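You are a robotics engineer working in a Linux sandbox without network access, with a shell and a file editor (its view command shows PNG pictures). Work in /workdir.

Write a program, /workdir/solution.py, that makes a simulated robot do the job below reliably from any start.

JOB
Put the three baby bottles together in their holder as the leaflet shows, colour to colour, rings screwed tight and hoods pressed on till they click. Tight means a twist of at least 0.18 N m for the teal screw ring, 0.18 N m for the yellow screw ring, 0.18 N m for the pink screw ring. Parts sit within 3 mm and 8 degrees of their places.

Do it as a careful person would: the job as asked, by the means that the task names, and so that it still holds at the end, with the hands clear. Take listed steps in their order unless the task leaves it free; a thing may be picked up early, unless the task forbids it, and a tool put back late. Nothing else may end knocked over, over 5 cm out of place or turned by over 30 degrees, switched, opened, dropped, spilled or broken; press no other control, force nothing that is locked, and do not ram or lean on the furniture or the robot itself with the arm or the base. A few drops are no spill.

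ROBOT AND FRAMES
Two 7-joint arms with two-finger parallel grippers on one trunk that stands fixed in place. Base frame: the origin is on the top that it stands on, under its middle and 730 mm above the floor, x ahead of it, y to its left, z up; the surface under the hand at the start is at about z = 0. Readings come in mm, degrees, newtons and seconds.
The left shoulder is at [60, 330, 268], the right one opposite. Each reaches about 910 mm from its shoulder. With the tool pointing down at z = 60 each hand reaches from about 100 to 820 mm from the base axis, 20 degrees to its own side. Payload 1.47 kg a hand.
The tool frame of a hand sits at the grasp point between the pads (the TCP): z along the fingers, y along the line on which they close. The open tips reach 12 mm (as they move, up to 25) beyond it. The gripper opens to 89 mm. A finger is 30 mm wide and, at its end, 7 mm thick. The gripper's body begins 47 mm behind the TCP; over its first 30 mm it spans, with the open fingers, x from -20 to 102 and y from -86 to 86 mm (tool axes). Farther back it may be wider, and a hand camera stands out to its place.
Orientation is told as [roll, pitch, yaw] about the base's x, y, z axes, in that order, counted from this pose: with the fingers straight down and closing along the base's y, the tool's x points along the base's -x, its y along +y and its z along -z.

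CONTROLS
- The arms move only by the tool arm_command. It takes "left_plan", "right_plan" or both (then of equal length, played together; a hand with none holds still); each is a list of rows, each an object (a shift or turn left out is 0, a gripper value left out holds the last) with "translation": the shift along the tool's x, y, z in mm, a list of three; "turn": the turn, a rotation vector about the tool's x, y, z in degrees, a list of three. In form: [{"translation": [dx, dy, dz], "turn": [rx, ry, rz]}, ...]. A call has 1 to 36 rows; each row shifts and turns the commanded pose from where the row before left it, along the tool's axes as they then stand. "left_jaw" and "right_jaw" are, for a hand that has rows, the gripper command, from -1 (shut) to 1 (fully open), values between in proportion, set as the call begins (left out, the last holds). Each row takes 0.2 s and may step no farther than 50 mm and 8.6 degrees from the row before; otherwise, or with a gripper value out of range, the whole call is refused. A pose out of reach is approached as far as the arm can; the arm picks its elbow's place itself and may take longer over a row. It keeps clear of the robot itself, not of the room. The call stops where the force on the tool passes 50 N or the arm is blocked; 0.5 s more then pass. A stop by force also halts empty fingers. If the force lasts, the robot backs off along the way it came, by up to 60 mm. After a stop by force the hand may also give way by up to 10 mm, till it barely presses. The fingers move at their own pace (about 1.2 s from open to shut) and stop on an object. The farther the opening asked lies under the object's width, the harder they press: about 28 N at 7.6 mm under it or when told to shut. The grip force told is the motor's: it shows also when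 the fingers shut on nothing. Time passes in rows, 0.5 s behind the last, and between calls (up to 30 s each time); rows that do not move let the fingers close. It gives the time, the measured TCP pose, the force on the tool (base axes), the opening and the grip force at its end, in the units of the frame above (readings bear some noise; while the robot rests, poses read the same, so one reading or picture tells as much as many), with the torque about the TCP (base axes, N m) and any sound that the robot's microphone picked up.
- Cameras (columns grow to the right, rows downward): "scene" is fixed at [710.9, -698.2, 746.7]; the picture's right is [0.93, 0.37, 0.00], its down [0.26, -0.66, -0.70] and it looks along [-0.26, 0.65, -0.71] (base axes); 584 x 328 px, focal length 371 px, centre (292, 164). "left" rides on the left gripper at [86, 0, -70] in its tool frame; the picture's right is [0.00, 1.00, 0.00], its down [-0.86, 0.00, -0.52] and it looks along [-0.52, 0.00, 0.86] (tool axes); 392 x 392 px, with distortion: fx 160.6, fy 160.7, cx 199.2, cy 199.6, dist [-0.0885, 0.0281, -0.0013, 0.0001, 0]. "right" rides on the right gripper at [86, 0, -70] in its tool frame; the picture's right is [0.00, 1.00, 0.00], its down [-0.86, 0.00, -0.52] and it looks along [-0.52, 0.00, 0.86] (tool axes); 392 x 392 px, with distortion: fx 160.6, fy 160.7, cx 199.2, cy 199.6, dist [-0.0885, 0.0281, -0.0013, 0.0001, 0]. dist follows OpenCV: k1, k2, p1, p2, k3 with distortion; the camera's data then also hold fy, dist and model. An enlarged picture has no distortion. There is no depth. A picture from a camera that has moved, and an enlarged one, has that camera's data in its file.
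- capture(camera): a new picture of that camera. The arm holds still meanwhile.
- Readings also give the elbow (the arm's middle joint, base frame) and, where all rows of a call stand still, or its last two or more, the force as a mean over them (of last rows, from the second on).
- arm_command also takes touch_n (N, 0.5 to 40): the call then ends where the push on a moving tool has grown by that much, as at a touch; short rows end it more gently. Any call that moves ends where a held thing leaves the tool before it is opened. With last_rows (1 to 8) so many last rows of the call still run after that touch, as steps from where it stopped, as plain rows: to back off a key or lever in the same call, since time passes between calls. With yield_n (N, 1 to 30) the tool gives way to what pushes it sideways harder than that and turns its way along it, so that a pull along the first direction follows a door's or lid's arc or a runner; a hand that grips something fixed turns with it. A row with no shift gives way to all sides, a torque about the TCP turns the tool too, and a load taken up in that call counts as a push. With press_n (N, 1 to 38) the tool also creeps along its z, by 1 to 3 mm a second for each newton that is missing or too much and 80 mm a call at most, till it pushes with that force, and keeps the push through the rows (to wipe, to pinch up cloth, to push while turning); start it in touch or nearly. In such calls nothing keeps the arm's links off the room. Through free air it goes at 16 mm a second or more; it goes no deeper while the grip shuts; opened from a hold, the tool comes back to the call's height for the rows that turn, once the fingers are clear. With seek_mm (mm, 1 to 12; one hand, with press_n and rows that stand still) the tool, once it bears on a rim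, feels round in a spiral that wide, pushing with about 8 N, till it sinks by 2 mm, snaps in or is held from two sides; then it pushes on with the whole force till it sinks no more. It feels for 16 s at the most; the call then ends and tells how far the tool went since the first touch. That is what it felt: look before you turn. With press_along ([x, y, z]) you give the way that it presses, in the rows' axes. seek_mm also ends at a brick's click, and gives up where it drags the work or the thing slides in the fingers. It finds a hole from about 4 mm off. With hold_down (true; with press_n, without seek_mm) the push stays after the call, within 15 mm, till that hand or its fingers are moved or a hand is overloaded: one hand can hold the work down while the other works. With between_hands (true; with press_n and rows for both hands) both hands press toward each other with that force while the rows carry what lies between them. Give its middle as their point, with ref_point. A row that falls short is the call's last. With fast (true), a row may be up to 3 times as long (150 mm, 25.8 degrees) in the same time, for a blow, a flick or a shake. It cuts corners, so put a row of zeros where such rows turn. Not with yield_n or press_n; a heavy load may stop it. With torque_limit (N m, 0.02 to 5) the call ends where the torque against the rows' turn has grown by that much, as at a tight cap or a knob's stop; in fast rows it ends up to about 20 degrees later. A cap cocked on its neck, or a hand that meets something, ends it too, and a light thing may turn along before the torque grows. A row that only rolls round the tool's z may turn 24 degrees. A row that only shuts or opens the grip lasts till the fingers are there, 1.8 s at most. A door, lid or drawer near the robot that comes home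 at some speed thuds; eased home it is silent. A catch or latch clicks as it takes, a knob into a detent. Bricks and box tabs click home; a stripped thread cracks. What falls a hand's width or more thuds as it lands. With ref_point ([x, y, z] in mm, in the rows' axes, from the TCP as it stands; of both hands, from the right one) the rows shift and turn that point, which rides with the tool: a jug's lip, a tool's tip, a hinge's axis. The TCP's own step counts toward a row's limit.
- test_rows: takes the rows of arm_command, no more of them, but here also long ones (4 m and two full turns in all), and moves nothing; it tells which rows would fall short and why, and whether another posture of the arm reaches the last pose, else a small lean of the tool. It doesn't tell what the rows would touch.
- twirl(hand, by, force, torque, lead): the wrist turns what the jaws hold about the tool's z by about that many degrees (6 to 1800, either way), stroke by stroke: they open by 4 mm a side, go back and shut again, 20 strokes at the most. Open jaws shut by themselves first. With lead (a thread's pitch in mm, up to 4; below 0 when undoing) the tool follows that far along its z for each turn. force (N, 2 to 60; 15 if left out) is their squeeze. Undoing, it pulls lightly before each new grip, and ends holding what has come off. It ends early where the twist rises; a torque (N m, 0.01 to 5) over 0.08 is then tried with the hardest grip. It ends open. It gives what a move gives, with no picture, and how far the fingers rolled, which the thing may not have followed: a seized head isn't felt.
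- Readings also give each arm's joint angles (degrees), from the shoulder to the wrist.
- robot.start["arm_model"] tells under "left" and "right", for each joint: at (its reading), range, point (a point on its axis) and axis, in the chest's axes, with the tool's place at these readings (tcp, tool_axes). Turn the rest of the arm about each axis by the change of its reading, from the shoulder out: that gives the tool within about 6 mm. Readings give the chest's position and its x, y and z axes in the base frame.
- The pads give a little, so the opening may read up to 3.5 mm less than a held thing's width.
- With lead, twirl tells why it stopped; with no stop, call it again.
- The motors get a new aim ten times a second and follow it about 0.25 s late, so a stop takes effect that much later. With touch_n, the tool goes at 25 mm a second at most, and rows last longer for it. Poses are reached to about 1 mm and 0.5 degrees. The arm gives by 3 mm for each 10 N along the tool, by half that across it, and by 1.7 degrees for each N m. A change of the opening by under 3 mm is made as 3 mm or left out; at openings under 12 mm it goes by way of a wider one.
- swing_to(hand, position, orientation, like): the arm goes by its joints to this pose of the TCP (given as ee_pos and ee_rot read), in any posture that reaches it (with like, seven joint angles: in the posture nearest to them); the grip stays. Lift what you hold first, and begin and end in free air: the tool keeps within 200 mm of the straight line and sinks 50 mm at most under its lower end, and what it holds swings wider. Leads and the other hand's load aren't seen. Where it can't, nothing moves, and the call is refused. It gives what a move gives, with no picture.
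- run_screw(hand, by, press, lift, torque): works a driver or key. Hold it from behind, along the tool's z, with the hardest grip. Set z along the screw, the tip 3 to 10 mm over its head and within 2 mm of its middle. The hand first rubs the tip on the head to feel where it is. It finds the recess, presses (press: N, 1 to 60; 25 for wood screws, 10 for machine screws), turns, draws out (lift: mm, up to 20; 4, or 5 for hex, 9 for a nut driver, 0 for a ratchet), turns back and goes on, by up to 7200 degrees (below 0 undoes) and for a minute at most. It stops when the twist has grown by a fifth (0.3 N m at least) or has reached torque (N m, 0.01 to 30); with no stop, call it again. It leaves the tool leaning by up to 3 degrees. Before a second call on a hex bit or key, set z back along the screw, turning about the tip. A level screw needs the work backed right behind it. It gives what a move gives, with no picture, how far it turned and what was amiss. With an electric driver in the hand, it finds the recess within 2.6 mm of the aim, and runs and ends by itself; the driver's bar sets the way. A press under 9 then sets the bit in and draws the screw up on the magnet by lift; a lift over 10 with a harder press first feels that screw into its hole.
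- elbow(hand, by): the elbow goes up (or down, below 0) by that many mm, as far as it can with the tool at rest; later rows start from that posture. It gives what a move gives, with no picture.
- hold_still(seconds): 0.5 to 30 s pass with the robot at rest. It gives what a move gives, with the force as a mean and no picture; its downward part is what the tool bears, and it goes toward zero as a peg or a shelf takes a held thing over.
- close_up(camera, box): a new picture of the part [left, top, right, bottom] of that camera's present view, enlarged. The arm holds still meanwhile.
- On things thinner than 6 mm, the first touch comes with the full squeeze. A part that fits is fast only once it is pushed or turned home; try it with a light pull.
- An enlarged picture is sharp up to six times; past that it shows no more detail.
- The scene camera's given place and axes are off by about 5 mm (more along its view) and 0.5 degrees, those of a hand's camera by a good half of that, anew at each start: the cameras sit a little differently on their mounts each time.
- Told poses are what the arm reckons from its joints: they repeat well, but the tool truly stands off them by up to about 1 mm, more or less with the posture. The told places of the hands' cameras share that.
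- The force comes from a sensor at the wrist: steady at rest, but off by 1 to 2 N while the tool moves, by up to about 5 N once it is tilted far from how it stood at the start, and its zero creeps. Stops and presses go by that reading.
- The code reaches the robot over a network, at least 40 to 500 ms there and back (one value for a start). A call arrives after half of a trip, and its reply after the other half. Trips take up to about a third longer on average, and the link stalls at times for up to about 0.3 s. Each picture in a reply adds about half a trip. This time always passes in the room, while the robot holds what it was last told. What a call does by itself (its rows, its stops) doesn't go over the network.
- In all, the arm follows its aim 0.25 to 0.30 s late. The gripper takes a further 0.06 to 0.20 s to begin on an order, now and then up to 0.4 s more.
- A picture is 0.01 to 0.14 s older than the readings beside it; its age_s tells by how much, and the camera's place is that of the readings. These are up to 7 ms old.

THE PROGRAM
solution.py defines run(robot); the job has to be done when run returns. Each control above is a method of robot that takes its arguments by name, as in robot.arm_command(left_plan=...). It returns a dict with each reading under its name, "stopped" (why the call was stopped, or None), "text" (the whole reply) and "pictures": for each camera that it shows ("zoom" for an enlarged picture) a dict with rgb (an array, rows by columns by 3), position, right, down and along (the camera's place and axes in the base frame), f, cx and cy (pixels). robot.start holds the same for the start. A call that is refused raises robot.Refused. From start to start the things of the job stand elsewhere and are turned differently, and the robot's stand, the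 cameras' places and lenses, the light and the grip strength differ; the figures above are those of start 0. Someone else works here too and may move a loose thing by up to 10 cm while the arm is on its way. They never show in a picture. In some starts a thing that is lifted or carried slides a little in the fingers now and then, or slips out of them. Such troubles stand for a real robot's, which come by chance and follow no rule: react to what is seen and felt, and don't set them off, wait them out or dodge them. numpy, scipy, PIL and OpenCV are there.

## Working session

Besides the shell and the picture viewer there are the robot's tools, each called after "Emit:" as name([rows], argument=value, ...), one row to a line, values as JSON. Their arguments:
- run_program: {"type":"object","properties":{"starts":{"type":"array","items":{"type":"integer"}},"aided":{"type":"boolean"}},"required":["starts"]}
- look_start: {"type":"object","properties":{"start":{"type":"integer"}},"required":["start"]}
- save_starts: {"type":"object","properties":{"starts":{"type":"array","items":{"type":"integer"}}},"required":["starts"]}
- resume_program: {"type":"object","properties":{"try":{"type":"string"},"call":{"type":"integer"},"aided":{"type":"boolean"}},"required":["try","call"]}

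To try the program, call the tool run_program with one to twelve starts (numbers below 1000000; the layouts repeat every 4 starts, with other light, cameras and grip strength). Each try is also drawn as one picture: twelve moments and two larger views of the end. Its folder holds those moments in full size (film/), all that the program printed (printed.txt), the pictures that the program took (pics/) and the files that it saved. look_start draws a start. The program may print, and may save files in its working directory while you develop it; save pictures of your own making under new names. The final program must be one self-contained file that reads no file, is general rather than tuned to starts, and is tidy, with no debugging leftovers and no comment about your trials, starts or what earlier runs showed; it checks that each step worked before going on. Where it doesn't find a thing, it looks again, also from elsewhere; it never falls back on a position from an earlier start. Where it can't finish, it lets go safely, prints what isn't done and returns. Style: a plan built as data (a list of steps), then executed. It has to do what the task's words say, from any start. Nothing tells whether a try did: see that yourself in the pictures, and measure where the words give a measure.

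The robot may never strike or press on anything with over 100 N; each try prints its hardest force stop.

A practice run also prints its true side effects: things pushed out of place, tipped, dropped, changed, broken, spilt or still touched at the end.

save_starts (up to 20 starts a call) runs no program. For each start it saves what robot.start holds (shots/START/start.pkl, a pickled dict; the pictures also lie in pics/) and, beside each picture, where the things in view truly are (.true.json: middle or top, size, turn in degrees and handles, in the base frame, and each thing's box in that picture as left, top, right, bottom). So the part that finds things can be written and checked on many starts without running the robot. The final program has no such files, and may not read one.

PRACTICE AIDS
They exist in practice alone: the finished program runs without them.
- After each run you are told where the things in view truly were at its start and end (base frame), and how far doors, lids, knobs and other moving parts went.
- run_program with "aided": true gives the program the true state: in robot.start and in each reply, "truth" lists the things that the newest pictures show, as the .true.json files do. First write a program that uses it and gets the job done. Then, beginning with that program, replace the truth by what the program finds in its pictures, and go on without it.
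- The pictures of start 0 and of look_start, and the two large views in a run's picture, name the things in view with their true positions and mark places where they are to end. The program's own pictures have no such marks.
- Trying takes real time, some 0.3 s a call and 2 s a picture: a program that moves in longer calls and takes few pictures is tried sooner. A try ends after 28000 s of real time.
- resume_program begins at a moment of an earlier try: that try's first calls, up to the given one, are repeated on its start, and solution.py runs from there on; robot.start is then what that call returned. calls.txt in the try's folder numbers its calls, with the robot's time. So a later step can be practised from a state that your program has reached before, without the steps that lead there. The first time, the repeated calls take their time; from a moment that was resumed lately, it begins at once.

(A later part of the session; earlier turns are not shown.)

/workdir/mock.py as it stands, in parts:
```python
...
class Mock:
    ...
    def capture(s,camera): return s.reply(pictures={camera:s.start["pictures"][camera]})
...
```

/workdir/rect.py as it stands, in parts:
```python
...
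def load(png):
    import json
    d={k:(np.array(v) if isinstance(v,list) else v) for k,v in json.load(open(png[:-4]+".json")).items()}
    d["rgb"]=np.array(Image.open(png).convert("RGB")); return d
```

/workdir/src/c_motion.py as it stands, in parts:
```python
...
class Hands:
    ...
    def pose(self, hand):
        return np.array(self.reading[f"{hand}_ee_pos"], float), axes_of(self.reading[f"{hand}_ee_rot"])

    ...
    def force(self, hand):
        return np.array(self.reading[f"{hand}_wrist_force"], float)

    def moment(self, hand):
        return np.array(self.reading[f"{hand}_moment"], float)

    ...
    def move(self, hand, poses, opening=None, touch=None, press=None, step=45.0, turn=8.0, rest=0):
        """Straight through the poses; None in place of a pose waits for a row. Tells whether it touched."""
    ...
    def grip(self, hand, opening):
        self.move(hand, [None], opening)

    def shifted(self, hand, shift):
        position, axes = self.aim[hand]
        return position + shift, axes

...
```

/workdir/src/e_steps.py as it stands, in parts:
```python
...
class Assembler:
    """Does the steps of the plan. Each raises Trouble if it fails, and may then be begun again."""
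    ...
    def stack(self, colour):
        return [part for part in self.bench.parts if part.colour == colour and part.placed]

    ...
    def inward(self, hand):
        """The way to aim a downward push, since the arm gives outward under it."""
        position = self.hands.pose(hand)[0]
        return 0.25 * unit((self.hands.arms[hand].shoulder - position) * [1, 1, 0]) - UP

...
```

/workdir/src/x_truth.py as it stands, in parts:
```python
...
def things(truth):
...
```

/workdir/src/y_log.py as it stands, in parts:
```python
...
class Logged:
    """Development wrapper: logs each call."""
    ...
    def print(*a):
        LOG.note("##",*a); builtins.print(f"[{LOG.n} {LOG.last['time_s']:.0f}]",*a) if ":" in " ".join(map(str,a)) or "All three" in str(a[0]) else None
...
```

Emit:
run_program(starts=[1,2], aided=true)

```text
start 1: the program ran to its end; ended at 421 s after 255 calls; force stops 0; side effects: wb ring teal is still touched; picture: runs/022_start1/film.png
truly, at the start (base frame, mm): bottle holder middle [431.0, 17.0, 26.0], turned 91.0 degrees; teal vented bottle middle [379.0, -283.0, 57.0], turned 91.0 degrees; vent tube middle [489.0, -197.0, 43.0], turned 91.0 degrees; bottle nipple middle [354.0, 232.0, 29.0], turned 91.0 degrees; yellow vented bottle middle [380.0, -368.0, 57.0], turned 91.0 degrees; vent tube middle [489.0, -282.0, 43.0], turned 91.0 degrees; bottle nipple middle [353.0, 317.0, 29.0], turned 91.0 degrees; pink vented bottle middle [379.0, -198.0, 57.0], turned 91.0 degrees; vent tube middle [490.0, -367.0, 43.0], turned 91.0 degrees; bottle nipple middle [352.0, 402.0, 29.0], turned 91.0 degrees; teal screw ring middle [437.0, 402.0, 20.0], turned 1.0 degrees; teal bottle hood middle [529.0, 233.0,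 33.0], turned 1.0 degrees; yellow screw ring middle [439.0, 232.0, 20.0], turned 1.0 degrees; yellow bottle hood middle [528.0, 318.0, 33.0], turned 1.0 degrees; pink screw ring middle [438.0, 317.0, 20.0], turned 1.0 degrees; pink bottle hood middle [527.0, 403.0, 33.0], turned 1.0 degrees
truly, at the end (base frame, mm): bottle holder middle [431.0, 17.0, 26.0], turned 91.0 degrees; teal vented bottle middle [432.0, -69.0, 63.0], turned 136.0 degrees; vent tube middle [433.0, -69.0, 85.0], turned 143.0 degrees; bottle nipple middle [433.0, -68.0, 135.0], turned 90.0 degrees; yellow vented bottle middle [431.0, 16.0, 63.0], turned 136.0 degrees; vent tube middle [431.0, 16.0, 85.0], turned 121.0 degrees; bottle nipple middle [431.0, 16.0, 135.0], turned 121.0 degrees; pink vented bottle middle [431.0, 104.0, 63.0], turned 120.0 degrees; vent tube middle [431.0, 104.0, 85.0], turned 136.0 degrees; bottle nipple middle [431.0, 104.0, 135.0], turned 34.0 degrees; teal screw ring middle [432.0, -68.0, 205.0], turned 0.0 degrees; teal bottle hood middle [529.0, 233.0, 33.0], turned 1.0 degrees; yellow screw ring middle [439.0, 232.0, 20.0], turned 1.0 degrees; yellow bottle hood middle [528.0, 318.0, 33.0], turned 1.0 degrees; pink screw ring middle [438.0, 317.0, 20.0], turned 1.0 degrees; pink bottle hood middle [527.0, 403.0, 33.0], turned 1.0 degrees
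[222 368] set the teal ring on: the teal ring does not go onto the teal nipple
[226 369] search: teal ring from [437. 402.  10.] to [433.0, -68.0, 204.0] tilt 0 yaw 0.0 [193.0, 214.0]
[236 392] set the teal ring on: the teal ring does not go onto the teal nipple
[240 393] search: teal ring from [437. 402.  10.] to [433.0, -68.0, 203.0] tilt 0 yaw 0.0 [192.0, 213.0]
[250 416] set the teal ring on: the teal ring does not go onto the teal nipple
[255 418] search: teal ring from [437. 402.  10.] to [432.0, -68.0, 205.0] tilt 0 yaw 0.0 [194.0, 216.0]
[255 418] Not done: set the teal ring on; screw the teal ring down; tighten the teal ring; set the yellow ring on; screw the yellow ring down; tighten the yellow ring; set the pink ring on; screw the pink ring down; tighten the pink ring; set the teal hood on; press the teal hood till it clicks; set the yellow hood on; press the yellow hood till it clicks; set the pink hood on; press the pink hood till it clicks; take the hands clear
[255 418] real: 472 s, cpu 8 s

start 2: the program ran to its end; ended at 812 s after 528 calls; force stops 0; side effects: none; picture: runs/022_start2/film.png
truly, at the start (base frame, mm): bottle holder middle [404.0, -66.0, 26.0], turned 135.0 degrees; teal vented bottle middle [577.0, -317.0, 57.0], turned 135.0 degrees; vent tube middle [595.0, -179.0, 43.0], turned 135.0 degrees; bottle nipple middle [200.0, 34.0, 29.0], turned 135.0 degrees; yellow vented bottle middle [637.0, -377.0, 57.0], turned 135.0 degrees; vent tube middle [655.0, -240.0, 43.0], turned 135.0 degrees; bottle nipple middle [140.0, 94.0, 29.0], turned 135.0 degrees; pink vented bottle middle [517.0, -257.0, 57.0], turned 135.0 degrees; vent tube middle [715.0, -300.0, 43.0], turned 135.0 degrees; bottle nipple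 middle [80.0, 154.0, 29.0], turned 135.0 degrees; teal screw ring middle [140.0, 214.0, 20.0], turned 45.0 degrees; teal bottle hood middle [324.0, 157.0, 33.0], turned 45.0 degrees; yellow screw ring middle [260.0, 94.0, 20.0], turned 45.0 degrees; yellow bottle hood middle [264.0, 217.0, 33.0], turned 45.0 degrees; pink screw ring middle [200.0, 154.0, 20.0], turned 45.0 degrees; pink bottle hood middle [204.0, 278.0, 33.0], turned 45.0 degrees
truly, at the end (base frame, mm): bottle holder middle [405.0, -66.0, 26.0], turned 135.0 degrees; teal vented bottle middle [466.0, -126.0, 63.0], turned 131.0 degrees; yellow vented bottle middle [406.0, -65.0, 63.0], turned -123.0 degrees; pink vented bottle middle [345.0, -5.0, 63.0], turned 153.0 degrees; teal screw ring middle [466.0, -126.0, 111.0], turned -26.0 degrees; teal bottle hood middle [466.0, -126.0, 137.0], turned 30.0 degrees; yellow screw ring middle [406.0, -65.0, 111.0], turned -56.0 degrees; yellow bottle hood middle [406.0, -65.0, 137.0], turned -105.0 degrees; pink screw ring middle [345.0, -5.0, 111.0], turned -36.0 degrees; pink bottle hood middle [345.0, -5.0, 137.0], turned -75.0 degrees; grey project board middle [433.0, -38.0, 23.0], turned 135.0 degrees; baby bottle leaflet middle [251.0, -275.0, 133.0], turned 138.0 degrees
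[285 421] slide: yellow ring [ 0.6  1.3 -1.7] tilt 0
[289 426] slide: yellow ring [-0.9 -1.3  1.9] tilt 0
[363 563] set the pink ring on: the pink ring does not go onto the pink nipple
[367 564] search: pink ring from [200. 154.  10.] to [342.0, -5.0, 203.0] tilt 0 yaw -15.0 [192.0, 213.0]
[377 584] set the pink ring on: the pink ring does not go onto the pink nipple
[381 586] search: teal vent unseen
[381 586] search: yellow vent unseen
[381 586] search: pink ring from [200. 154.  10.] to [342.0, -6.0, 203.0] tilt 0 yaw -30.0 [192.0, 213.0]
[506 780] slide: pink hood [ 0.4  1.  -1.7] tilt 0
[528 812] All three bottles are put together.
[528 812] real: 1178 s, cpu 16 s
```

```bash
cd /workdir; ls runs | tail -3; sed -n '/set the teal ring on/,$p' runs/022_start1/log.txt | cut -c1-215 | head -48
```

```text
021_start1
022_start1
022_start2
## set the teal ring on
203 [332] l swing  p[401.5,437.6,169.9] r[0.0,0.1,134.8] F[0.3,0.1,-0.2] M0.0 w50.2 g0.1 J[-18,-17,1,145,0,52,-63]  
204 [334] l swing  p[399.7,439.0,103.8] r[0.0,0.1,134.8] F[0.4,0.2,0.0] M0.01 w50.2 g0.0 J[-18,-10,0,150,0,39,-63]  
205 close_up left 
   seen teal ring [437.  402.    9.5] off [0. 0. 0.] tilt 0 yaw 1.0
206 [336] l arm_c {plan: 2,jaw: 64} p[437.2,401.7,104.2] r[0.1,0.0,134.9] F[0.2,0.4,0.1] M0.01 w63.8 g0.2 J[-15,-5,4,145,0,40,-56]  
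207 [339] l arm_c {plan: 6,touch_n: 5} p[437.1,401.8,45.6] r[0.1,0.0,134.9] F[0.6,0.4,0.3] M0.01 w63.8 g0.1 J[-15,5,4,147,-1,29,-55]  
208 close_up left 
   seen teal ring [437.  402.    9.5] off [0. 0. 0.] tilt 0 yaw 1.0
209 [342] l arm_c {plan: 1,jaw: 37} p[436.7,401.8,45.4] r[0.1,0.0,134.9] F[0.4,0.2,0.3] M0.01 w45.6 g27.3 J[-15,5,4,147,-1,29,-55]  
210 [344] l arm_c {plan: 2} p[436.3,401.8,122.6] r[0.1,-0.1,134.9] F[0.1,0.0,-0.3] M0.01 w45.6 g27.2 J[-14,-7,4,144,1,44,-56]  
211 close_up left 
   held teal ring [ 0.4 -0.7 36.1] change [ 0.3 -0.7  0.2] tilt 0
212 [346] l swing  p[436.4,401.4,220.6] r[0.1,0.0,134.9] F[0.5,0.4,-0.4] M0.01 w45.6 g27.7 J[-14,-16,3,135,1,61,-57]  
213 [349] l swing  p[395.6,-31.6,212.4] r[0.0,-0.2,135.2] F[0.2,0.4,-0.1] M0.02 w45.6 g27.4 J[46,6,1,113,0,62,2] want [50,5,-3,113,0,61,2]  
214 close_up left 
   seen teal nipple [433.  -68.  115.5] off [0. 0. 0.] tilt 0 yaw 89.0
215 [351] l arm_c {plan: 2} p[432.1,-68.2,212.9] r[0.0,-0.2,135.2] F[0.4,0.3,0.2] M0.01 w45.6 g27.3 J[46,15,1,100,0,65,2]  
216 close_up left 
   held teal ring [-0.1 -0.1 36.4] change [-0.5  0.6  0.3] tilt 0
217 [353] l arm_c {plan: 1} p[433.2,-68.1,213.6] r[0.0,-0.2,135.2] F[0.1,0.3,-0.1] M0.01 w45.6 g27.7 J[46,15,1,100,0,65,2]  
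218 [356] l arm_c {plan: 6,touch_n: 5} p[432.7,-68.1,158.6] r[-0.1,-0.2,135.2] F[0.4,0.2,-0.1] M0.02 w45.6 g27.6 J[48,18,-2,105,1,57,2]  
219 [358] l arm_c {plan: 7,touch_n: 3} p[433.0,-68.1,147.3] r[0.0,-0.2,135.2] F[0.1,0.4,0.7] M0.01 w45.6 g27.3 J[48,19,-2,106,1,55,2] stopped in row 6 (left hand): the force on the tool changed by as much as was ask
220 [362] l arm_c {plan: 11,press_n: 3} p[432.9,-68.0,147.3] r[0.0,0.0,135.2] F[0.5,0.0,2.2] M0.01 w45.6 g27.3 J[48,19,-1,106,1,55,2]  
221 [365] l arm_c {plan: 11,press_n: 3} p[432.9,-68.3,147.3] r[0.0,-0.1,135.2] F[0.2,0.3,2.7] M0.01 w45.6 g27.5 J[48,19,-1,106,1,55,2]  
222 [368] l arm_c {plan: 11,press_n: 3} p[432.7,-67.8,147.3] r[0.1,0.0,135.1] F[0.5,0.2,0.9] M0.01 w45.6 g27.6 J[48,19,-1,106,1,55,2]  
## set the teal ring on: the teal ring does not go onto the teal nipple
223 [369] l arm_c {plan: 2} p[432.3,-67.7,229.5] r[0.1,-0.1,135.1] F[0.1,0.1,0.3] M0.0 w45.6 g27.1 J[48,14,-1,99,0,67,2]  
224 capture scene 
225 capture left 
226 capture right 
## search: teal ring from [437. 402.  10.] to [433.0, -68.0, 204.0] tilt 0 yaw 0.0 [193.0, 214.0]
## set the teal ring on
227 [373] l swing  p[395.9,-31.4,213.3] r[0.1,0.0,135.1] F[-0.2,0.5,0.0] M0.01 w45.6 g27.6 J[47,5,0,113,0,62,2] want [50,5,-3,113,0,62,2]  
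228 close_up left 
   seen teal nipple [433.  -68.  115.5] off [0. 0. 0.] tilt 0 yaw 88.0
229 [375] l arm_c {plan: 2} p[433.4,-68.3,213.1] r[0.1,0.0,135.2] F[-0.1,0.0,0.0] M0.0 w45.6 g27.6 J[47,15,0,100,0,65,2]  
230 close_up left 
   held teal ring [ 0.2  0.7 36.6] change [0.3 0.8 0.2] tilt 0
231 [377] l arm_c {plan: 1} p[433.2,-66.9,213.1] r[0.1,0.0,135.2] F[0.0,0.1,0.1] M0.01 w45.6 g27.3 J[47,15,0,101,0,64,2]  
232 [380] l arm_c {plan: 6,touch_n: 5} p[433.7,-67.3,159.0] r[0.1,-0.1,135.1] F[0.1,0.3,0.0] M0.0 w45.6 g27.6 J[47,18,0,105,0,56,2]  
233 [382] l arm_c {plan: 7,touch_n: 3} p[433.8,-67.2,151.4] r[0.1,0.0,135.1] F[-0.1,0.6,0.4] M0.01 w45.6 g27.4 J[46,19,0,106,0,56,2] stopped in row 4 (left hand): the force on the tool changed by as much as was aske
234 [385] l arm_c {plan: 11,press_n: 3} p[433.7,-67.6,151.2] r[0.2,0.1,135.1] F[-0.1,0.1,3.3] M0.0 w45.6 g27.6 J[46,19,0,106,0,55,2]  
235 [388] l arm_c {plan: 11,press_n: 3} p[433.4,-67.3,151.3] r[0.2,0.1,135.2] F[0.4,0.0,2.4] M0.01 w45.6 g27.3 J[46,19,0,106,0,55,2]  
236 [392] l arm_c {plan: 11,press_n: 3} p[433.6,-67.1,151.4] r[0.2,0.1,135.2] F[0.3,-0.5,2.3] M0.01 w45.6 g27.7 J[46,19,0,106,0,55,2]  
## set the teal ring on: the teal ring does not go onto the teal nipple
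237 [393] l arm_c {plan: 2} p[432.5,-67.0,228.5] r[0.1,-0.1,135.2] F[0.6,0.1,-0.4] M0.01 w45.6 g27.3 J[46,14,1,99,0,67,2]  
238 capture scene 
```

View /workdir/runs/022_start2/film.png

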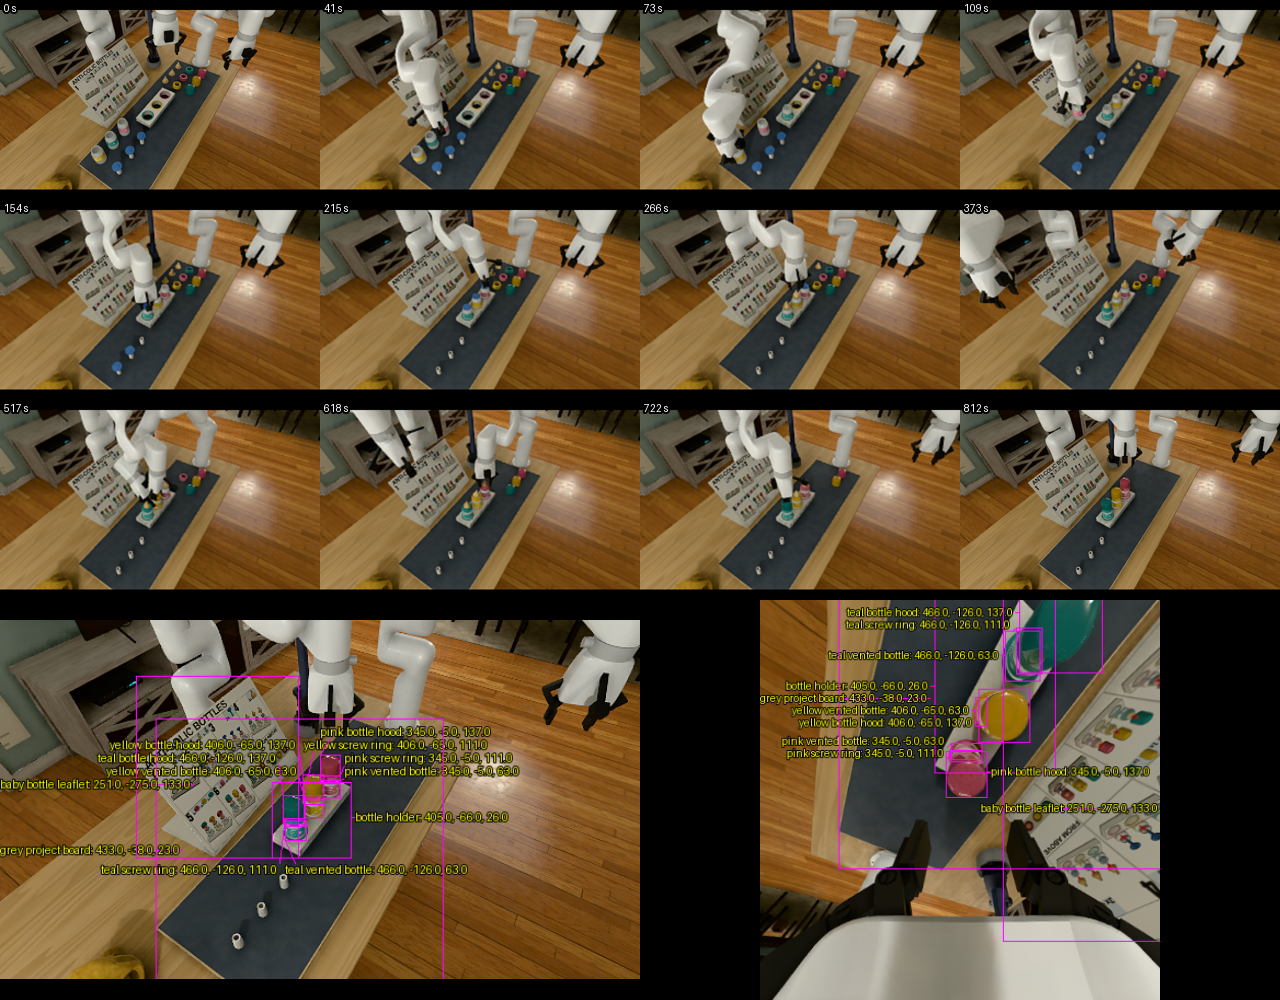

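```bash
cd /workdir; ls runs/022_start2/film; sed -n 215,222p runs/022_start1/calls.txt | cut -c1-200; python3 - <<'EOF'
import pickle,glob,numpy as np
from PIL import Image
a=pickle.load(open('runs/022_start2/start.pkl','rb'))['pictures']['scene']['rgb']
f=sorted(glob.glob('runs/022_start2/d*_search.pkl')); print(f)
b=[pickle.load(open(x,'rb')) for x in f]; b=[x for x in b if 'hand' not in x][-1]['pic']['rgb']
fs=sorted(glob.glob('runs/022_start2/film/*'))
A=np.array(Image.open(fs[0]).convert('RGB')); B=np.array(Image.open(fs[11]).convert('RGB')); print(A.shape,fs[11])
m=np.stack([A.mean(2),B.mean(2),B.mean(2)],-1).astype(np.uint8)
Image.fromarray(m).resize((m.shape[1]*2,m.shape[0]*2),Image.LANCZOS).save('pics/m.png')
EOF
cp solution.py /tmp/keep.py
cat > src/z_exp.py <<'EOF'
def run(robot):
    global LOG
    LOG=Logged(robot); LOG.start=dict(pickle.load(open("/workdir/shots/1/start.pkl","rb")),**{k:v for k,v in robot.start.items() if k!="pictures"})
    A=Assembler(LOG); H=A.hands; h="left"
    def tell(what):
        T=things(LOG.capture(camera=h)["truth"]); p=H.pose(h)[0]
        print(what,p,"F",H.force(h),"M",H.moment(h),[(t[0],t[3]["centre"],t[3]["tilt"]) for t in T if np.linalg.norm(t[2][:2]-p[:2])<20 and t[0]!="hole"])
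    H.move(h,[None]*3); tell("start")
    for k in range(3):
        H.move(h,[H.shifted(h,2.2*A.inward(h))],rest=3); tell("press")
        print(LOG.hold_still(seconds=1)["left_moment"],LOG.hold_still(seconds=1)["left_moment"])
    H.move(h,[H.shifted(h,-6.6*A.inward(h))],rest=1); tell("back")
    H.grip(h,54); tell("released")
    H.grip(h,37); tell("gripped")
    H.grip(h,54); tell("released")
EOF
./build.sh a_base.py b_arm.py c_motion.py d_view.py e_steps.py x_truth.py y_log.py z_exp.py
```

```text
00_0s.png
01_41s.png
02_73s.png
03_109s.png
04_154s.png
05_215s.png
06_266s.png
07_373s.png
08_517s.png
09_618s.png
10_722s.png
11_812s.png
215 351.1 s arm_command
216 351.6 s close_up
217 353.0 s arm_command
218 356.1 s arm_command
219 358.3 s arm_command
220 361.5 s arm_command
221 364.7 s arm_command
222 367.9 s arm_command
['runs/022_start2/d0365_search.pkl', 'runs/022_start2/d0366_search.pkl', 'runs/022_start2/d0367_search.pkl', 'runs/022_start2/d0379_search.pkl', 'runs/022_start2/d0380_search.pkl', 'runs/022_start2/d0381_search.pkl']
(400, 640, 3) runs/022_start2/film/11_812s.png
```

View /workdir/pics/m.png

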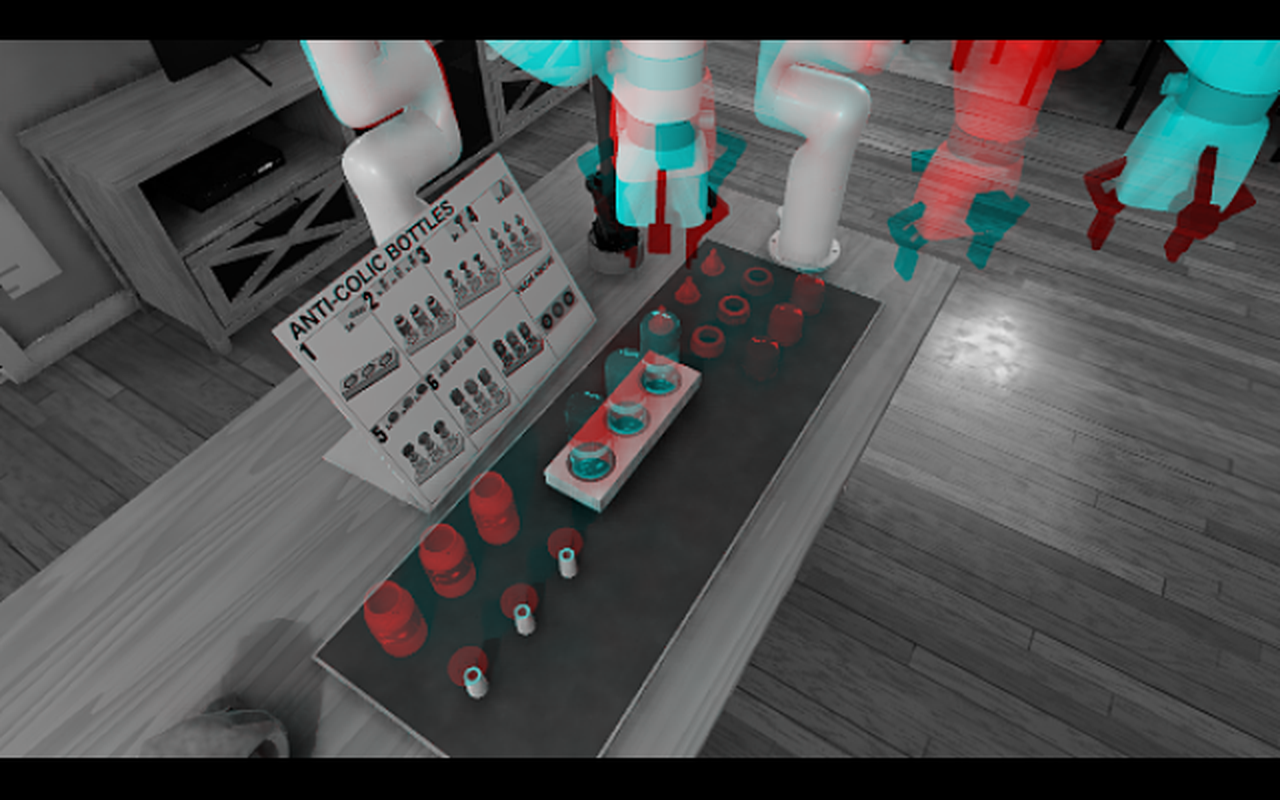

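Emit:
resume_program(try="runs/022_start1", call=219, aided=true)

```text
start 1: the program ran to its end; ended at 390 s after 22 calls; force stops 0; side effects: none; picture: runs/023_start1/film.png
truly, at the start (base frame, mm): bottle holder middle [431.0, 17.0, 26.0], turned 91.0 degrees; teal vented bottle middle [379.0, -283.0, 57.0], turned 91.0 degrees; vent tube middle [489.0, -197.0, 43.0], turned 91.0 degrees; bottle nipple middle [354.0, 232.0, 29.0], turned 91.0 degrees; yellow vented bottle middle [380.0, -368.0, 57.0], turned 91.0 degrees; vent tube middle [489.0, -282.0, 43.0], turned 91.0 degrees; bottle nipple middle [353.0, 317.0, 29.0], turned 91.0 degrees; pink vented bottle middle [379.0, -198.0, 57.0], turned 91.0 degrees; vent tube middle [490.0, -367.0, 43.0], turned 91.0 degrees; bottle nipple middle [352.0, 402.0, 29.0], turned 91.0 degrees; teal screw ring middle [437.0, 402.0, 20.0], turned 1.0 degrees; teal bottle hood middle [529.0, 233.0, 33.0], turned 1.0 degrees; yellow screw ring middle [439.0, 232.0, 20.0], turned 1.0 degrees; yellow bottle hood middle [528.0, 318.0, 33.0], turned 1.0 degrees; pink screw ring middle [438.0, 317.0, 20.0], turned 1.0 degrees; pink bottle hood middle [527.0, 403.0, 33.0], turned 1.0 degrees
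truly, at the end (base frame, mm): bottle holder middle [431.0, 17.0, 26.0], turned 91.0 degrees; teal vented bottle middle [433.0, -69.0, 63.0], turned 136.0 degrees; bottle nipple middle [433.0, -68.0, 135.0], turned 89.0 degrees; yellow vented bottle middle [431.0, 16.0, 63.0], turned 136.0 degrees; vent tube middle [431.0, 16.0, 85.0], turned 121.0 degrees; bottle nipple middle [431.0, 16.0, 135.0], turned 121.0 degrees; pink vented bottle middle [431.0, 104.0, 63.0], turned 120.0 degrees; vent tube middle [431.0, 104.0, 85.0], turned 136.0 degrees; bottle nipple middle [431.0, 104.0, 135.0], turned 34.0 degrees; teal screw ring middle [433.0, -69.0, 117.0], turned 0.0 degrees; teal bottle hood middle [529.0, 233.0, 33.0], turned 1.0 degrees; yellow screw ring middle [439.0, 232.0, 20.0], turned 1.0 degrees; yellow bottle hood middle [528.0, 318.0, 33.0], turned 1.0 degrees; pink screw ring middle [438.0, 317.0, 20.0], turned 1.0 degrees; pink bottle hood middle [527.0, 403.0, 33.0], turned 1.0 degrees; grey project board middle [471.0, 18.0, 23.0], turned 91.0 degrees
start [433.3 -68.1 147.2] F [0.  0.4 0.3] M [-0.05  0.    0.01] [('bottle', [432.0, -69.0, 63.0], 0), ('vent', [432.0, -69.0, 85.0], 0), ('nipple', [433.0, -69.0, 135.0], 0), ('ring', [433.0, -68.0, 122.0], 0)]
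press [433.1 -68.  147.2] F [0.2 0.3 2.6] M [-0.11  0.04  0.01] [('bottle', [432.0, -69.0, 63.0], 0), ('vent', [432.0, -69.0, 84.0], 0), ('nipple', [432.0, -68.0, 134.0], 0), ('ring', [433.0, -68.0, 121.0], 0)]
[-0.11, 0.05, 0.01] [-0.1, 0.03, 0.01]
press [433.1 -68.  147.1] F [-0.4  1.   5.7] M [-0.07  0.12  0.01] [('bottle', [432.0, -69.0, 63.0], 0), ('vent', [432.0, -69.0, 84.0], 0), ('nipple', [432.0, -69.0, 134.0], 0), ('ring', [433.0, -68.0, 121.0], 0)]
[-0.08, 0.11, 0.01] [-0.09, 0.1, 0.01]
press [433.2 -68.2 147. ] F [-0.4  0.8  8.1] M [-0.09  0.15  0.01] [('bottle', [432.0, -69.0, 63.0], 0), ('vent', [432.0, -69.0, 84.0], 0), ('nipple', [432.0, -69.0, 134.0], 0), ('ring', [433.0, -68.0, 121.0], 0)]
[-0.1, 0.14, 0.01] [-0.11, 0.14, 0.01]
back [433.2 -68.  147.2] F [-0.2  0.2  0.5] M [-0.06 -0.01  0.01] [('bottle', [433.0, -69.0, 63.0], 0), ('vent', [433.0, -69.0, 85.0], 0), ('nipple', [433.0, -69.0, 135.0], 0), ('ring', [433.0, -68.0, 122.0], 0)]
released [433.3 -68.  147.2] F [0.  0.3 0. ] M [-0.04 -0.01  0.01] [('bottle', [433.0, -69.0, 63.0], 0), ('vent', [433.0, -68.0, 85.0], 0), ('nipple', [433.0, -68.0, 135.0], 0), ('ring', [433.0, -69.0, 117.0], 0)]
gripped [433.3 -68.  147.3] F [-0.1  0.2  0.2] M [-0.04 -0.03  0.  ] [('bottle', [433.0, -69.0, 63.0], 0), ('vent', [433.0, -68.0, 85.0], 0), ('nipple', [434.0, -68.0, 135.0], 0), ('ring', [433.0, -68.0, 117.0], 0)]
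released [433.3 -68.  147.2] F [0.1 0.2 0.1] M [-0.04  0.    0.  ] [('bottle', [433.0, -69.0, 63.0], 0), ('vent', [433.0, -68.0, 85.0], 0), ('nipple', [433.0, -68.0, 135.0], 0), ('ring', [433.0, -69.0, 117.0], 0)]
```

Emit:
resume_program(try="runs/022_start1", call=233, aided=true)

```text
start 1: the program ran to its end; ended at 413 s after 22 calls; force stops 0; side effects: none; picture: runs/024_start1/film.png
truly, at the start (base frame, mm): bottle holder middle [431.0, 17.0, 26.0], turned 91.0 degrees; teal vented bottle middle [379.0, -283.0, 57.0], turned 91.0 degrees; vent tube middle [489.0, -197.0, 43.0], turned 91.0 degrees; bottle nipple middle [354.0, 232.0, 29.0], turned 91.0 degrees; yellow vented bottle middle [380.0, -368.0, 57.0], turned 91.0 degrees; vent tube middle [489.0, -282.0, 43.0], turned 91.0 degrees; bottle nipple middle [353.0, 317.0, 29.0], turned 91.0 degrees; pink vented bottle middle [379.0, -198.0, 57.0], turned 91.0 degrees; vent tube middle [490.0, -367.0, 43.0], turned 91.0 degrees; bottle nipple middle [352.0, 402.0, 29.0], turned 91.0 degrees; teal screw ring middle [437.0, 402.0, 20.0], turned 1.0 degrees; teal bottle hood middle [529.0, 233.0, 33.0], turned 1.0 degrees; yellow screw ring middle [439.0, 232.0, 20.0], turned 1.0 degrees; yellow bottle hood middle [528.0, 318.0, 33.0], turned 1.0 degrees; pink screw ring middle [438.0, 317.0, 20.0], turned 1.0 degrees; pink bottle hood middle [527.0, 403.0, 33.0], turned 1.0 degrees
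truly, at the end (base frame, mm): bottle holder middle [431.0, 17.0, 26.0], turned 91.0 degrees; teal vented bottle middle [432.0, -69.0, 63.0], turned 135.0 degrees; bottle nipple middle [432.0, -69.0, 135.0], turned 83.0 degrees; yellow vented bottle middle [431.0, 16.0, 63.0], turned 136.0 degrees; vent tube middle [431.0, 16.0, 85.0], turned 121.0 degrees; bottle nipple middle [431.0, 16.0, 135.0], turned 121.0 degrees; pink vented bottle middle [431.0, 104.0, 63.0], turned 120.0 degrees; vent tube middle [431.0, 104.0, 85.0], turned 136.0 degrees; bottle nipple middle [431.0, 104.0, 135.0], turned 34.0 degrees; teal screw ring middle [432.0, -69.0, 117.0], turned -9.0 degrees; teal bottle hood middle [529.0, 233.0, 33.0], turned 1.0 degrees; yellow screw ring middle [439.0, 232.0, 20.0], turned 1.0 degrees; yellow bottle hood middle [528.0, 318.0, 33.0], turned 1.0 degrees; pink screw ring middle [438.0, 317.0, 20.0], turned 1.0 degrees; pink bottle hood middle [527.0, 403.0, 33.0], turned 1.0 degrees; grey project board middle [471.0, 18.0, 23.0], turned 91.0 degrees
start [433.7 -67.3 151.2] F [-0.1  0.4  0.1] M [-0.06 -0.01  0.01] [('bottle', [432.0, -69.0, 63.0], 0), ('nipple', [433.0, -68.0, 135.0], 0), ('ring', [434.0, -68.0, 125.0], 0)]
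press [433.5 -67.2 151. ] F [0.  0.2 2.9] M [-0.09  0.04  0.01] [('bottle', [432.0, -69.0, 63.0], 0), ('nipple', [432.0, -68.0, 135.0], 1), ('ring', [433.0, -68.0, 125.0], 0)]
[-0.06, 0.05, 0.01] [-0.06, 0.04, 0.01]
press [433.6 -67.4 150.9] F [-0.4  0.4  5.6] M [-0.08  0.1   0.01] [('bottle', [432.0, -69.0, 63.0], 0), ('nipple', [432.0, -68.0, 135.0], 1), ('ring', [434.0, -68.0, 125.0], 0)]
[-0.08, 0.1, 0.01] [-0.08, 0.09, 0.01]
press [433.7 -67.5 150.8] F [-0.3  0.3  8. ] M [-0.11  0.15  0.01] [('bottle', [433.0, -69.0, 63.0], 0), ('nipple', [432.0, -69.0, 135.0], 2), ('ring', [434.0, -68.0, 125.0], 1)]
[-0.12, 0.14, 0.01] [-0.12, 0.16, 0.01]
back [432.5 -67.7 150.8] F [ 0.3  0.3 -0.3] M [-0.03  0.03  0.01] [('bottle', [433.0, -69.0, 63.0], 0), ('nipple', [433.0, -68.0, 135.0], 0), ('ring', [433.0, -68.0, 125.0], 0)]
released [432.8 -67.8 151.2] F [ 0.2  0.3 -0.1] M [-0.04  0.03  0.  ] [('bottle', [432.0, -69.0, 63.0], 0), ('nipple', [433.0, -69.0, 135.0], 0), ('ring', [432.0, -69.0, 117.0], 0)]
gripped [432.9 -67.7 151.7] F [0.8 0.4 1.3] M [0. 0. 0.] [('bottle', [432.0, -69.0, 63.0], 0), ('nipple', [432.0, -69.0, 135.0], 0), ('ring', [431.0, -69.0, 117.0], 0)]
released [432.7 -67.7 151.6] F [ 0.1  0.5 -0.1] M [-0.07  0.01  0.01] [('bottle', [432.0, -69.0, 63.0], 0), ('nipple', [432.0, -69.0, 135.0], 0), ('ring', [432.0, -69.0, 117.0], 0)]
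```

```bash
cd /workdir; sed -n '/screw the teal ring down/,/set the yellow ring on/p' runs/022_start2/log.txt | sed 's/ r\[[^]]*\]//; s/arm_c//' | cut -c1-150; sed -n '/set the teal hood on/,/set the yellow hood/p' runs/022_start2/log.txt | sed 's/ r\[[^]]*\]//; s/arm_c//; s/ J\[[^]]*\]//' | cut -c1-150
```

```text
## screw the teal ring down
236 [326] r swing  p[510.3,-153.2,201.2] F[0.9,0.2,0.1] M0.01 w64.0 g0.0 J[20,4,1,117,0,59,-128]  
237 close_up right 
   seen teal ring [ 465.  -127.   106.5] off [0. 0. 0.] tilt 0 yaw -15.0
238 [327] r  {plan: 2,jaw: 64} p[465.2,-127.9,201.3] F[0.7,0.2,-0.1] M0.01 w64.0 g0.1 J[23,-2,4,123,0,58,-123]  
239 [330] r  {plan: 6,touch_n: 5} p[465.5,-127.2,142.8] F[0.8,0.0,0.1] M0.01 w64.0 g0.1 J[23,3,4,128,0,49,-123]  
240 [332] r  {plan: 1,jaw: 37} p[465.5,-127.2,143.0] F[0.9,0.2,0.4] M0.01 w45.6 g21.6 J[23,3,4,128,0,49,-123]  
241 [334] r  {plan: 4} p[465.8,-127.3,142.8] F[-0.7,-0.6,10.1] M0.01 w45.6 g22.3 J[23,3,4,128,0,48,-123]  
242 [338] r  {plan: 16} p[466.0,-126.7,140.6] F[-0.4,1.0,9.2] M0.04 w45.6 g22.6 J[28,3,-2,128,0,48,116]  
243 [339] r  {plan: 1} p[465.5,-127.5,141.2] F[0.4,0.3,0.1] M0.01 w45.6 g22.3 J[28,4,-2,128,0,49,116]  
244 [340] r  {plan: 1,jaw: 64} p[465.6,-127.6,142.2] F[0.7,0.0,-0.3] M0.0 w64.0 g0.1 J[28,3,-2,128,0,48,116]  
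245 [344] r  {plan: 16} p[465.6,-127.3,141.8] F[0.8,0.4,-0.2] M0.01 w64.0 g0.0 J[19,3,8,128,-1,48,-123]  
246 [346] r  {plan: 1,jaw: 37} p[465.5,-127.2,141.8] F[0.6,0.4,-0.1] M0.01 w45.6 g22.5 J[19,3,8,128,-1,48,-123]  
247 [347] r  {plan: 4} p[465.7,-127.4,141.6] F[-0.9,-0.6,10.0] M0.01 w45.6 g22.0 J[19,3,8,128,-1,48,-123]  
248 [351] r  {plan: 16} p[465.3,-126.8,139.5] F[0.7,1.0,9.2] M0.03 w45.6 g22.4 J[26,3,1,129,0,48,116]  
249 [352] r  {plan: 1} p[465.2,-127.0,141.5] F[0.8,0.4,-0.1] M0.01 w45.6 g22.7 J[26,3,1,128,0,48,116]  
250 [354] r  {plan: 1,jaw: 64} p[465.3,-126.9,141.5] F[0.9,0.2,-0.1] M0.01 w64.0 g0.0 J[26,3,1,128,0,48,116]  
251 [358] r  {plan: 16} p[465.7,-126.9,141.3] F[0.8,0.3,-0.1] M0.01 w64.0 g0.0 J[17,3,10,128,-1,48,-123]  
252 [358] r  {plan: 1} p[464.3,-127.7,141.0] F[0.8,0.1,-0.1] M0.01 w64.0 g0.1 J[17,3,10,129,-1,48,-123]  
253 [360] r  {plan: 1,jaw: 37} p[464.3,-127.8,141.1] F[0.8,0.3,0.1] M0.01 w45.6 g22.6 J[17,3,10,129,-1,48,-123]  
254 [362] r  {plan: 4} p[465.2,-127.2,140.2] F[-0.5,0.2,9.3] M0.0 w45.6 g22.1 J[17,3,10,128,-1,48,-122]  
255 [366] r  {plan: 16} p[465.4,-126.9,138.4] F[-0.1,0.4,9.2] M0.08 w45.6 g22.2 J[24,4,3,129,0,48,116]  
256 [367] r  {plan: 1} p[465.2,-128.2,140.0] F[0.8,0.3,-0.4] M0.01 w45.6 g22.2 J[24,3,3,128,0,48,116]  
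257 [368] r  {plan: 1,jaw: 64} p[465.1,-127.1,140.6] F[0.9,0.1,-0.2] M0.01 w64.0 g0.1 J[24,4,3,128,0,48,116]  
258 [369] r  {plan: 2} p[465.3,-127.6,203.0] F[0.9,0.5,-0.4] M0.0 w64.0 g0.0 J[24,-2,3,123,0,59,116]  
259 close_up right 
   seen teal ring [ 465.  -127.   100.5] off [0.  0.  0.1] tilt 0 yaw -15.0
## tighten the teal ring
260 [373] r swing  p[510.6,-493.2,331.5] F[1.0,0.4,-0.3] M0.01 w64.0 g0.0 J[-1,0,-19,100,0,80,100] want [30,0,-50,100,0,80,100]  
261 [375] l swing  p[436.9,-155.7,198.8] F[-0.7,0.1,-0.2] M-0.02 w88.8 g0.0 J[79,48,-17,64,-35,91,-63]  
262 [376] l  {plan: 2,jaw: 70} p[439.7,-151.7,154.1] F[-0.9,-0.3,0.2] M-0.01 w70.0 g0.0 J[78,50,-16,68,-36,86,-60]  
263 [380] l  {plan: 10,touch_n: 8} p[457.5,-134.6,73.9] F[-0.2,0.2,0.2] M0.0 w70.0 g0.1 J[76,54,-16,73,-37,77,-55]  
264 [382] l  {plan: 1,jaw: 40} p[457.3,-134.7,74.2] F[-0.6,0.2,0.4] M-0.02 w51.7 g27.7 J[76,54,-16,73,-37,77,-55]  
265 [386] r swing  p[497.0,-95.6,207.9] F[0.7,0.4,-0.1] M0.01 w64.0 g0.0 J[28,8,1,110,-2,65,-27]  
266 close_up right 
   seen teal ring [ 465.  -127.   100.5] off [0. 0. 0.] tilt 0 yaw -15.0
267 [388] r  {plan: 2,jaw: 60} p[465.1,-127.8,182.7] F[0.6,0.1,0.0] M0.01 w60.1 g0.1 J[27,2,0,122,-2,59,-29]  
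268 [390] r  {plan: 5,touch_n: 6} p[465.3,-127.5,137.8] F[0.8,0.4,0.1] M0.01 w60.1 g0.0 J[27,6,0,126,-2,52,-28]  
269 [392] r  {plan: 1,jaw: 34} p[464.8,-127.2,137.7] F[0.2,0.8,0.4] M0.02 w46.1 g28.6 J[27,6,0,126,-2,52,-28]  
270 [393] r  {plan: 3} p[464.8,-127.3,137.7] F[0.5,0.0,0.1] M0.22 w46.1 g27.8 J[27,6,0,126,-2,52,-24]  
271 [395] r  {plan: 3} p[464.8,-127.4,137.6] F[0.8,0.1,0.1] M0.31 w46.1 g28.1 J[27,6,0,126,-1,52,-18]  
272 [396] r  {plan: 1,jaw: 60} p[464.8,-127.4,137.6] F[0.8,0.4,-0.1] M0.01 w60.1 g0.1 J[27,6,0,125,-1,52,-17]  
273 [398] r  {plan: 4} p[496.8,-95.3,207.5] F[0.8,0.2,-0.4] M0.0 w60.1 g0.1 J[27,8,2,110,-2,64,-27]  
274 [400] r swing  p[510.0,-496.0,332.3] F[0.7,0.2,-0.3] M0.02 w60.1 g0.1 J[19,0,-39,100,0,80,-27] want [30,0,-50,100,0,80,-27]  
275 [401] l  {plan: 1,jaw: 70} p[457.6,-134.4,74.1] F[-0.2,0.3,0.2] M-0.01 w69.6 g0.2 J[76,54,-16,73,-37,78,-55]  
276 [404] l  {plan: 9} p[436.0,-155.1,199.1] F[-0.1,0.0,0.0] M0.03 w69.6 g0.0 J[78,48,-15,65,-37,91,-62]  
## set the yellow ring on
## set the teal hood on
434 [684] l swing  p[510.2,495.3,331.0] F[-0.5,-0.3,0.4] M0.01 w69.6 g0.2  
435 [686] r swing  p[349.5,111.8,103.3] F[0.6,-0.2,-0.1] M0.01 w60.1 g0.1  
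436 close_up right 
   seen teal hood [324. 157.   9.] off [0. 0. 0.] tilt 0 yaw 45.0
437 [687] r  {plan: 2,jaw: 70} p[324.5,156.9,104.2] F[0.6,0.1,-0.3] M0.0 w70.0 g0.0  
438 [690] r  {plan: 5,touch_n: 5} p[324.2,156.8,56.1] F[0.9,-0.1,-0.1] M0.01 w70.0 g0.0  
439 close_up right 
   seen teal hood [324. 157.   9.] off [0. 0. 0.] tilt 0 yaw 45.0
440 [692] r  {plan: 1,jaw: 42} p[324.3,156.9,56.8] F[0.9,0.5,0.4] M0.01 w47.6 g20.4  
441 [693] r  {plan: 2} p[323.9,156.9,133.9] F[0.7,-0.1,-0.4] M0.01 w47.6 g20.3  
442 close_up right 
   held teal hood [ 1.1  0.6 47.9] change [0.7 0.6 0.1] tilt 0
443 [695] r swing  p[324.0,156.9,220.7] F[0.9,0.1,-0.2] M0.01 w47.6 g19.9  
444 [697] r swing  p[478.5,-179.3,223.8] F[1.1,0.1,-0.4] M0.01 w47.6 g20.1 want [30,-4,-10,122,-1,62,-84]  
445 close_up right 
   seen teal ring [ 466.  -127.   100.5] off [1. 0. 0.] tilt 0 yaw -26.0
446 [699] r  {plan: 2} p[466.0,-127.6,224.4] F[0.7,0.0,-0.5] M0.01 w47.6 g21.0  
447 close_up right 
   held teal hood [ 0.7  0.1 47.4] change [-0.3 -0.6 -0.5] tilt 0
448 [700] r  {plan: 1} p[466.1,-127.8,224.4] F[0.8,0.1,-0.2] M0.0 w47.6 g20.4  
449 [703] r  {plan: 5,touch_n: 5} p[466.1,-127.6,175.7] F[0.7,0.1,-0.2] M0.02 w51.7 g27.9  
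450 [705] r  {plan: 7,touch_n: 3} p[466.5,-127.3,160.7] F[0.5,0.0,0.5] M0.01 w51.7 g27.6 stopped in row 7 (right hand): the force on the tool changed 
451 [706] r  {plan: 1,jaw: 70} p[466.4,-127.3,160.6] F[0.8,0.2,-0.2] M0.01 w70.0 g0.0  
452 [707] r  {plan: 2} p[466.4,-128.0,206.4] F[0.7,0.4,-0.3] M0.01 w70.0 g0.0  
453 close_up right 
   seen teal hood [ 467. -127.  114.] off [1.  0.  0.5] tilt 0 yaw 30.0
## press the teal hood till it clicks
454 [709] r swing  p[467.1,-178.9,209.3] F[0.8,0.3,0.0] M0.01 w70.0 g0.0 want [40,-6,-19,126,-2,59,-68]  
455 close_up right 
   seen teal hood [ 467. -127.  114.] off [0. 0. 0.] tilt 0 yaw 30.0
456 [712] r  {plan: 1,jaw: 0} p[467.3,-179.1,209.2] F[0.7,0.3,0.0] M0.01 w0.0 g22.5  
457 [713] r  {plan: 3} p[467.4,-126.7,195.5] F[1.0,0.2,-0.1] M0.01 w0.0 g22.3  
458 [715] r  {plan: 6,touch_n: 3} p[467.9,-126.7,186.3] F[0.5,0.2,0.9] M0.01 w0.0 g22.1 stopped in row 6 (right hand): the force on the tool changed b
459 [716] r  {plan: 2} p[467.4,-127.1,186.1] F[0.9,0.5,4.2] M0.01 w0.0 g22.2  
460 [717] r  {plan: 2} p[467.5,-126.7,185.8] F[0.5,-0.4,10.1] M0.0 w0.0 g22.0  
461 [718] r  {plan: 2} p[466.7,-126.9,185.8] F[1.1,-0.6,14.4] M0.01 w0.0 g21.6  
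462 [720] r  {plan: 2} p[467.1,-127.0,185.6] F[0.7,0.1,19.0] M0.01 w0.0 g22.0  
463 [721] r  {plan: 2} p[467.2,-127.0,185.4] F[0.6,-0.4,24.2] M0.01 w0.0 g22.6  
464 [722] r  {plan: 2} p[467.2,-126.6,184.2] F[0.3,-1.3,27.8] M0.01 w0.0 g22.3  snap
465 [724] r  {plan: 7} p[466.4,-127.6,227.1] F[1.0,0.4,-0.3] M0.01 w0.0 g22.7  
466 [726] r  {plan: 1,jaw: 60} p[466.4,-127.5,226.7] F[1.0,0.3,-0.3] M0.01 w59.6 g0.1  
## set the yellow hood on
```

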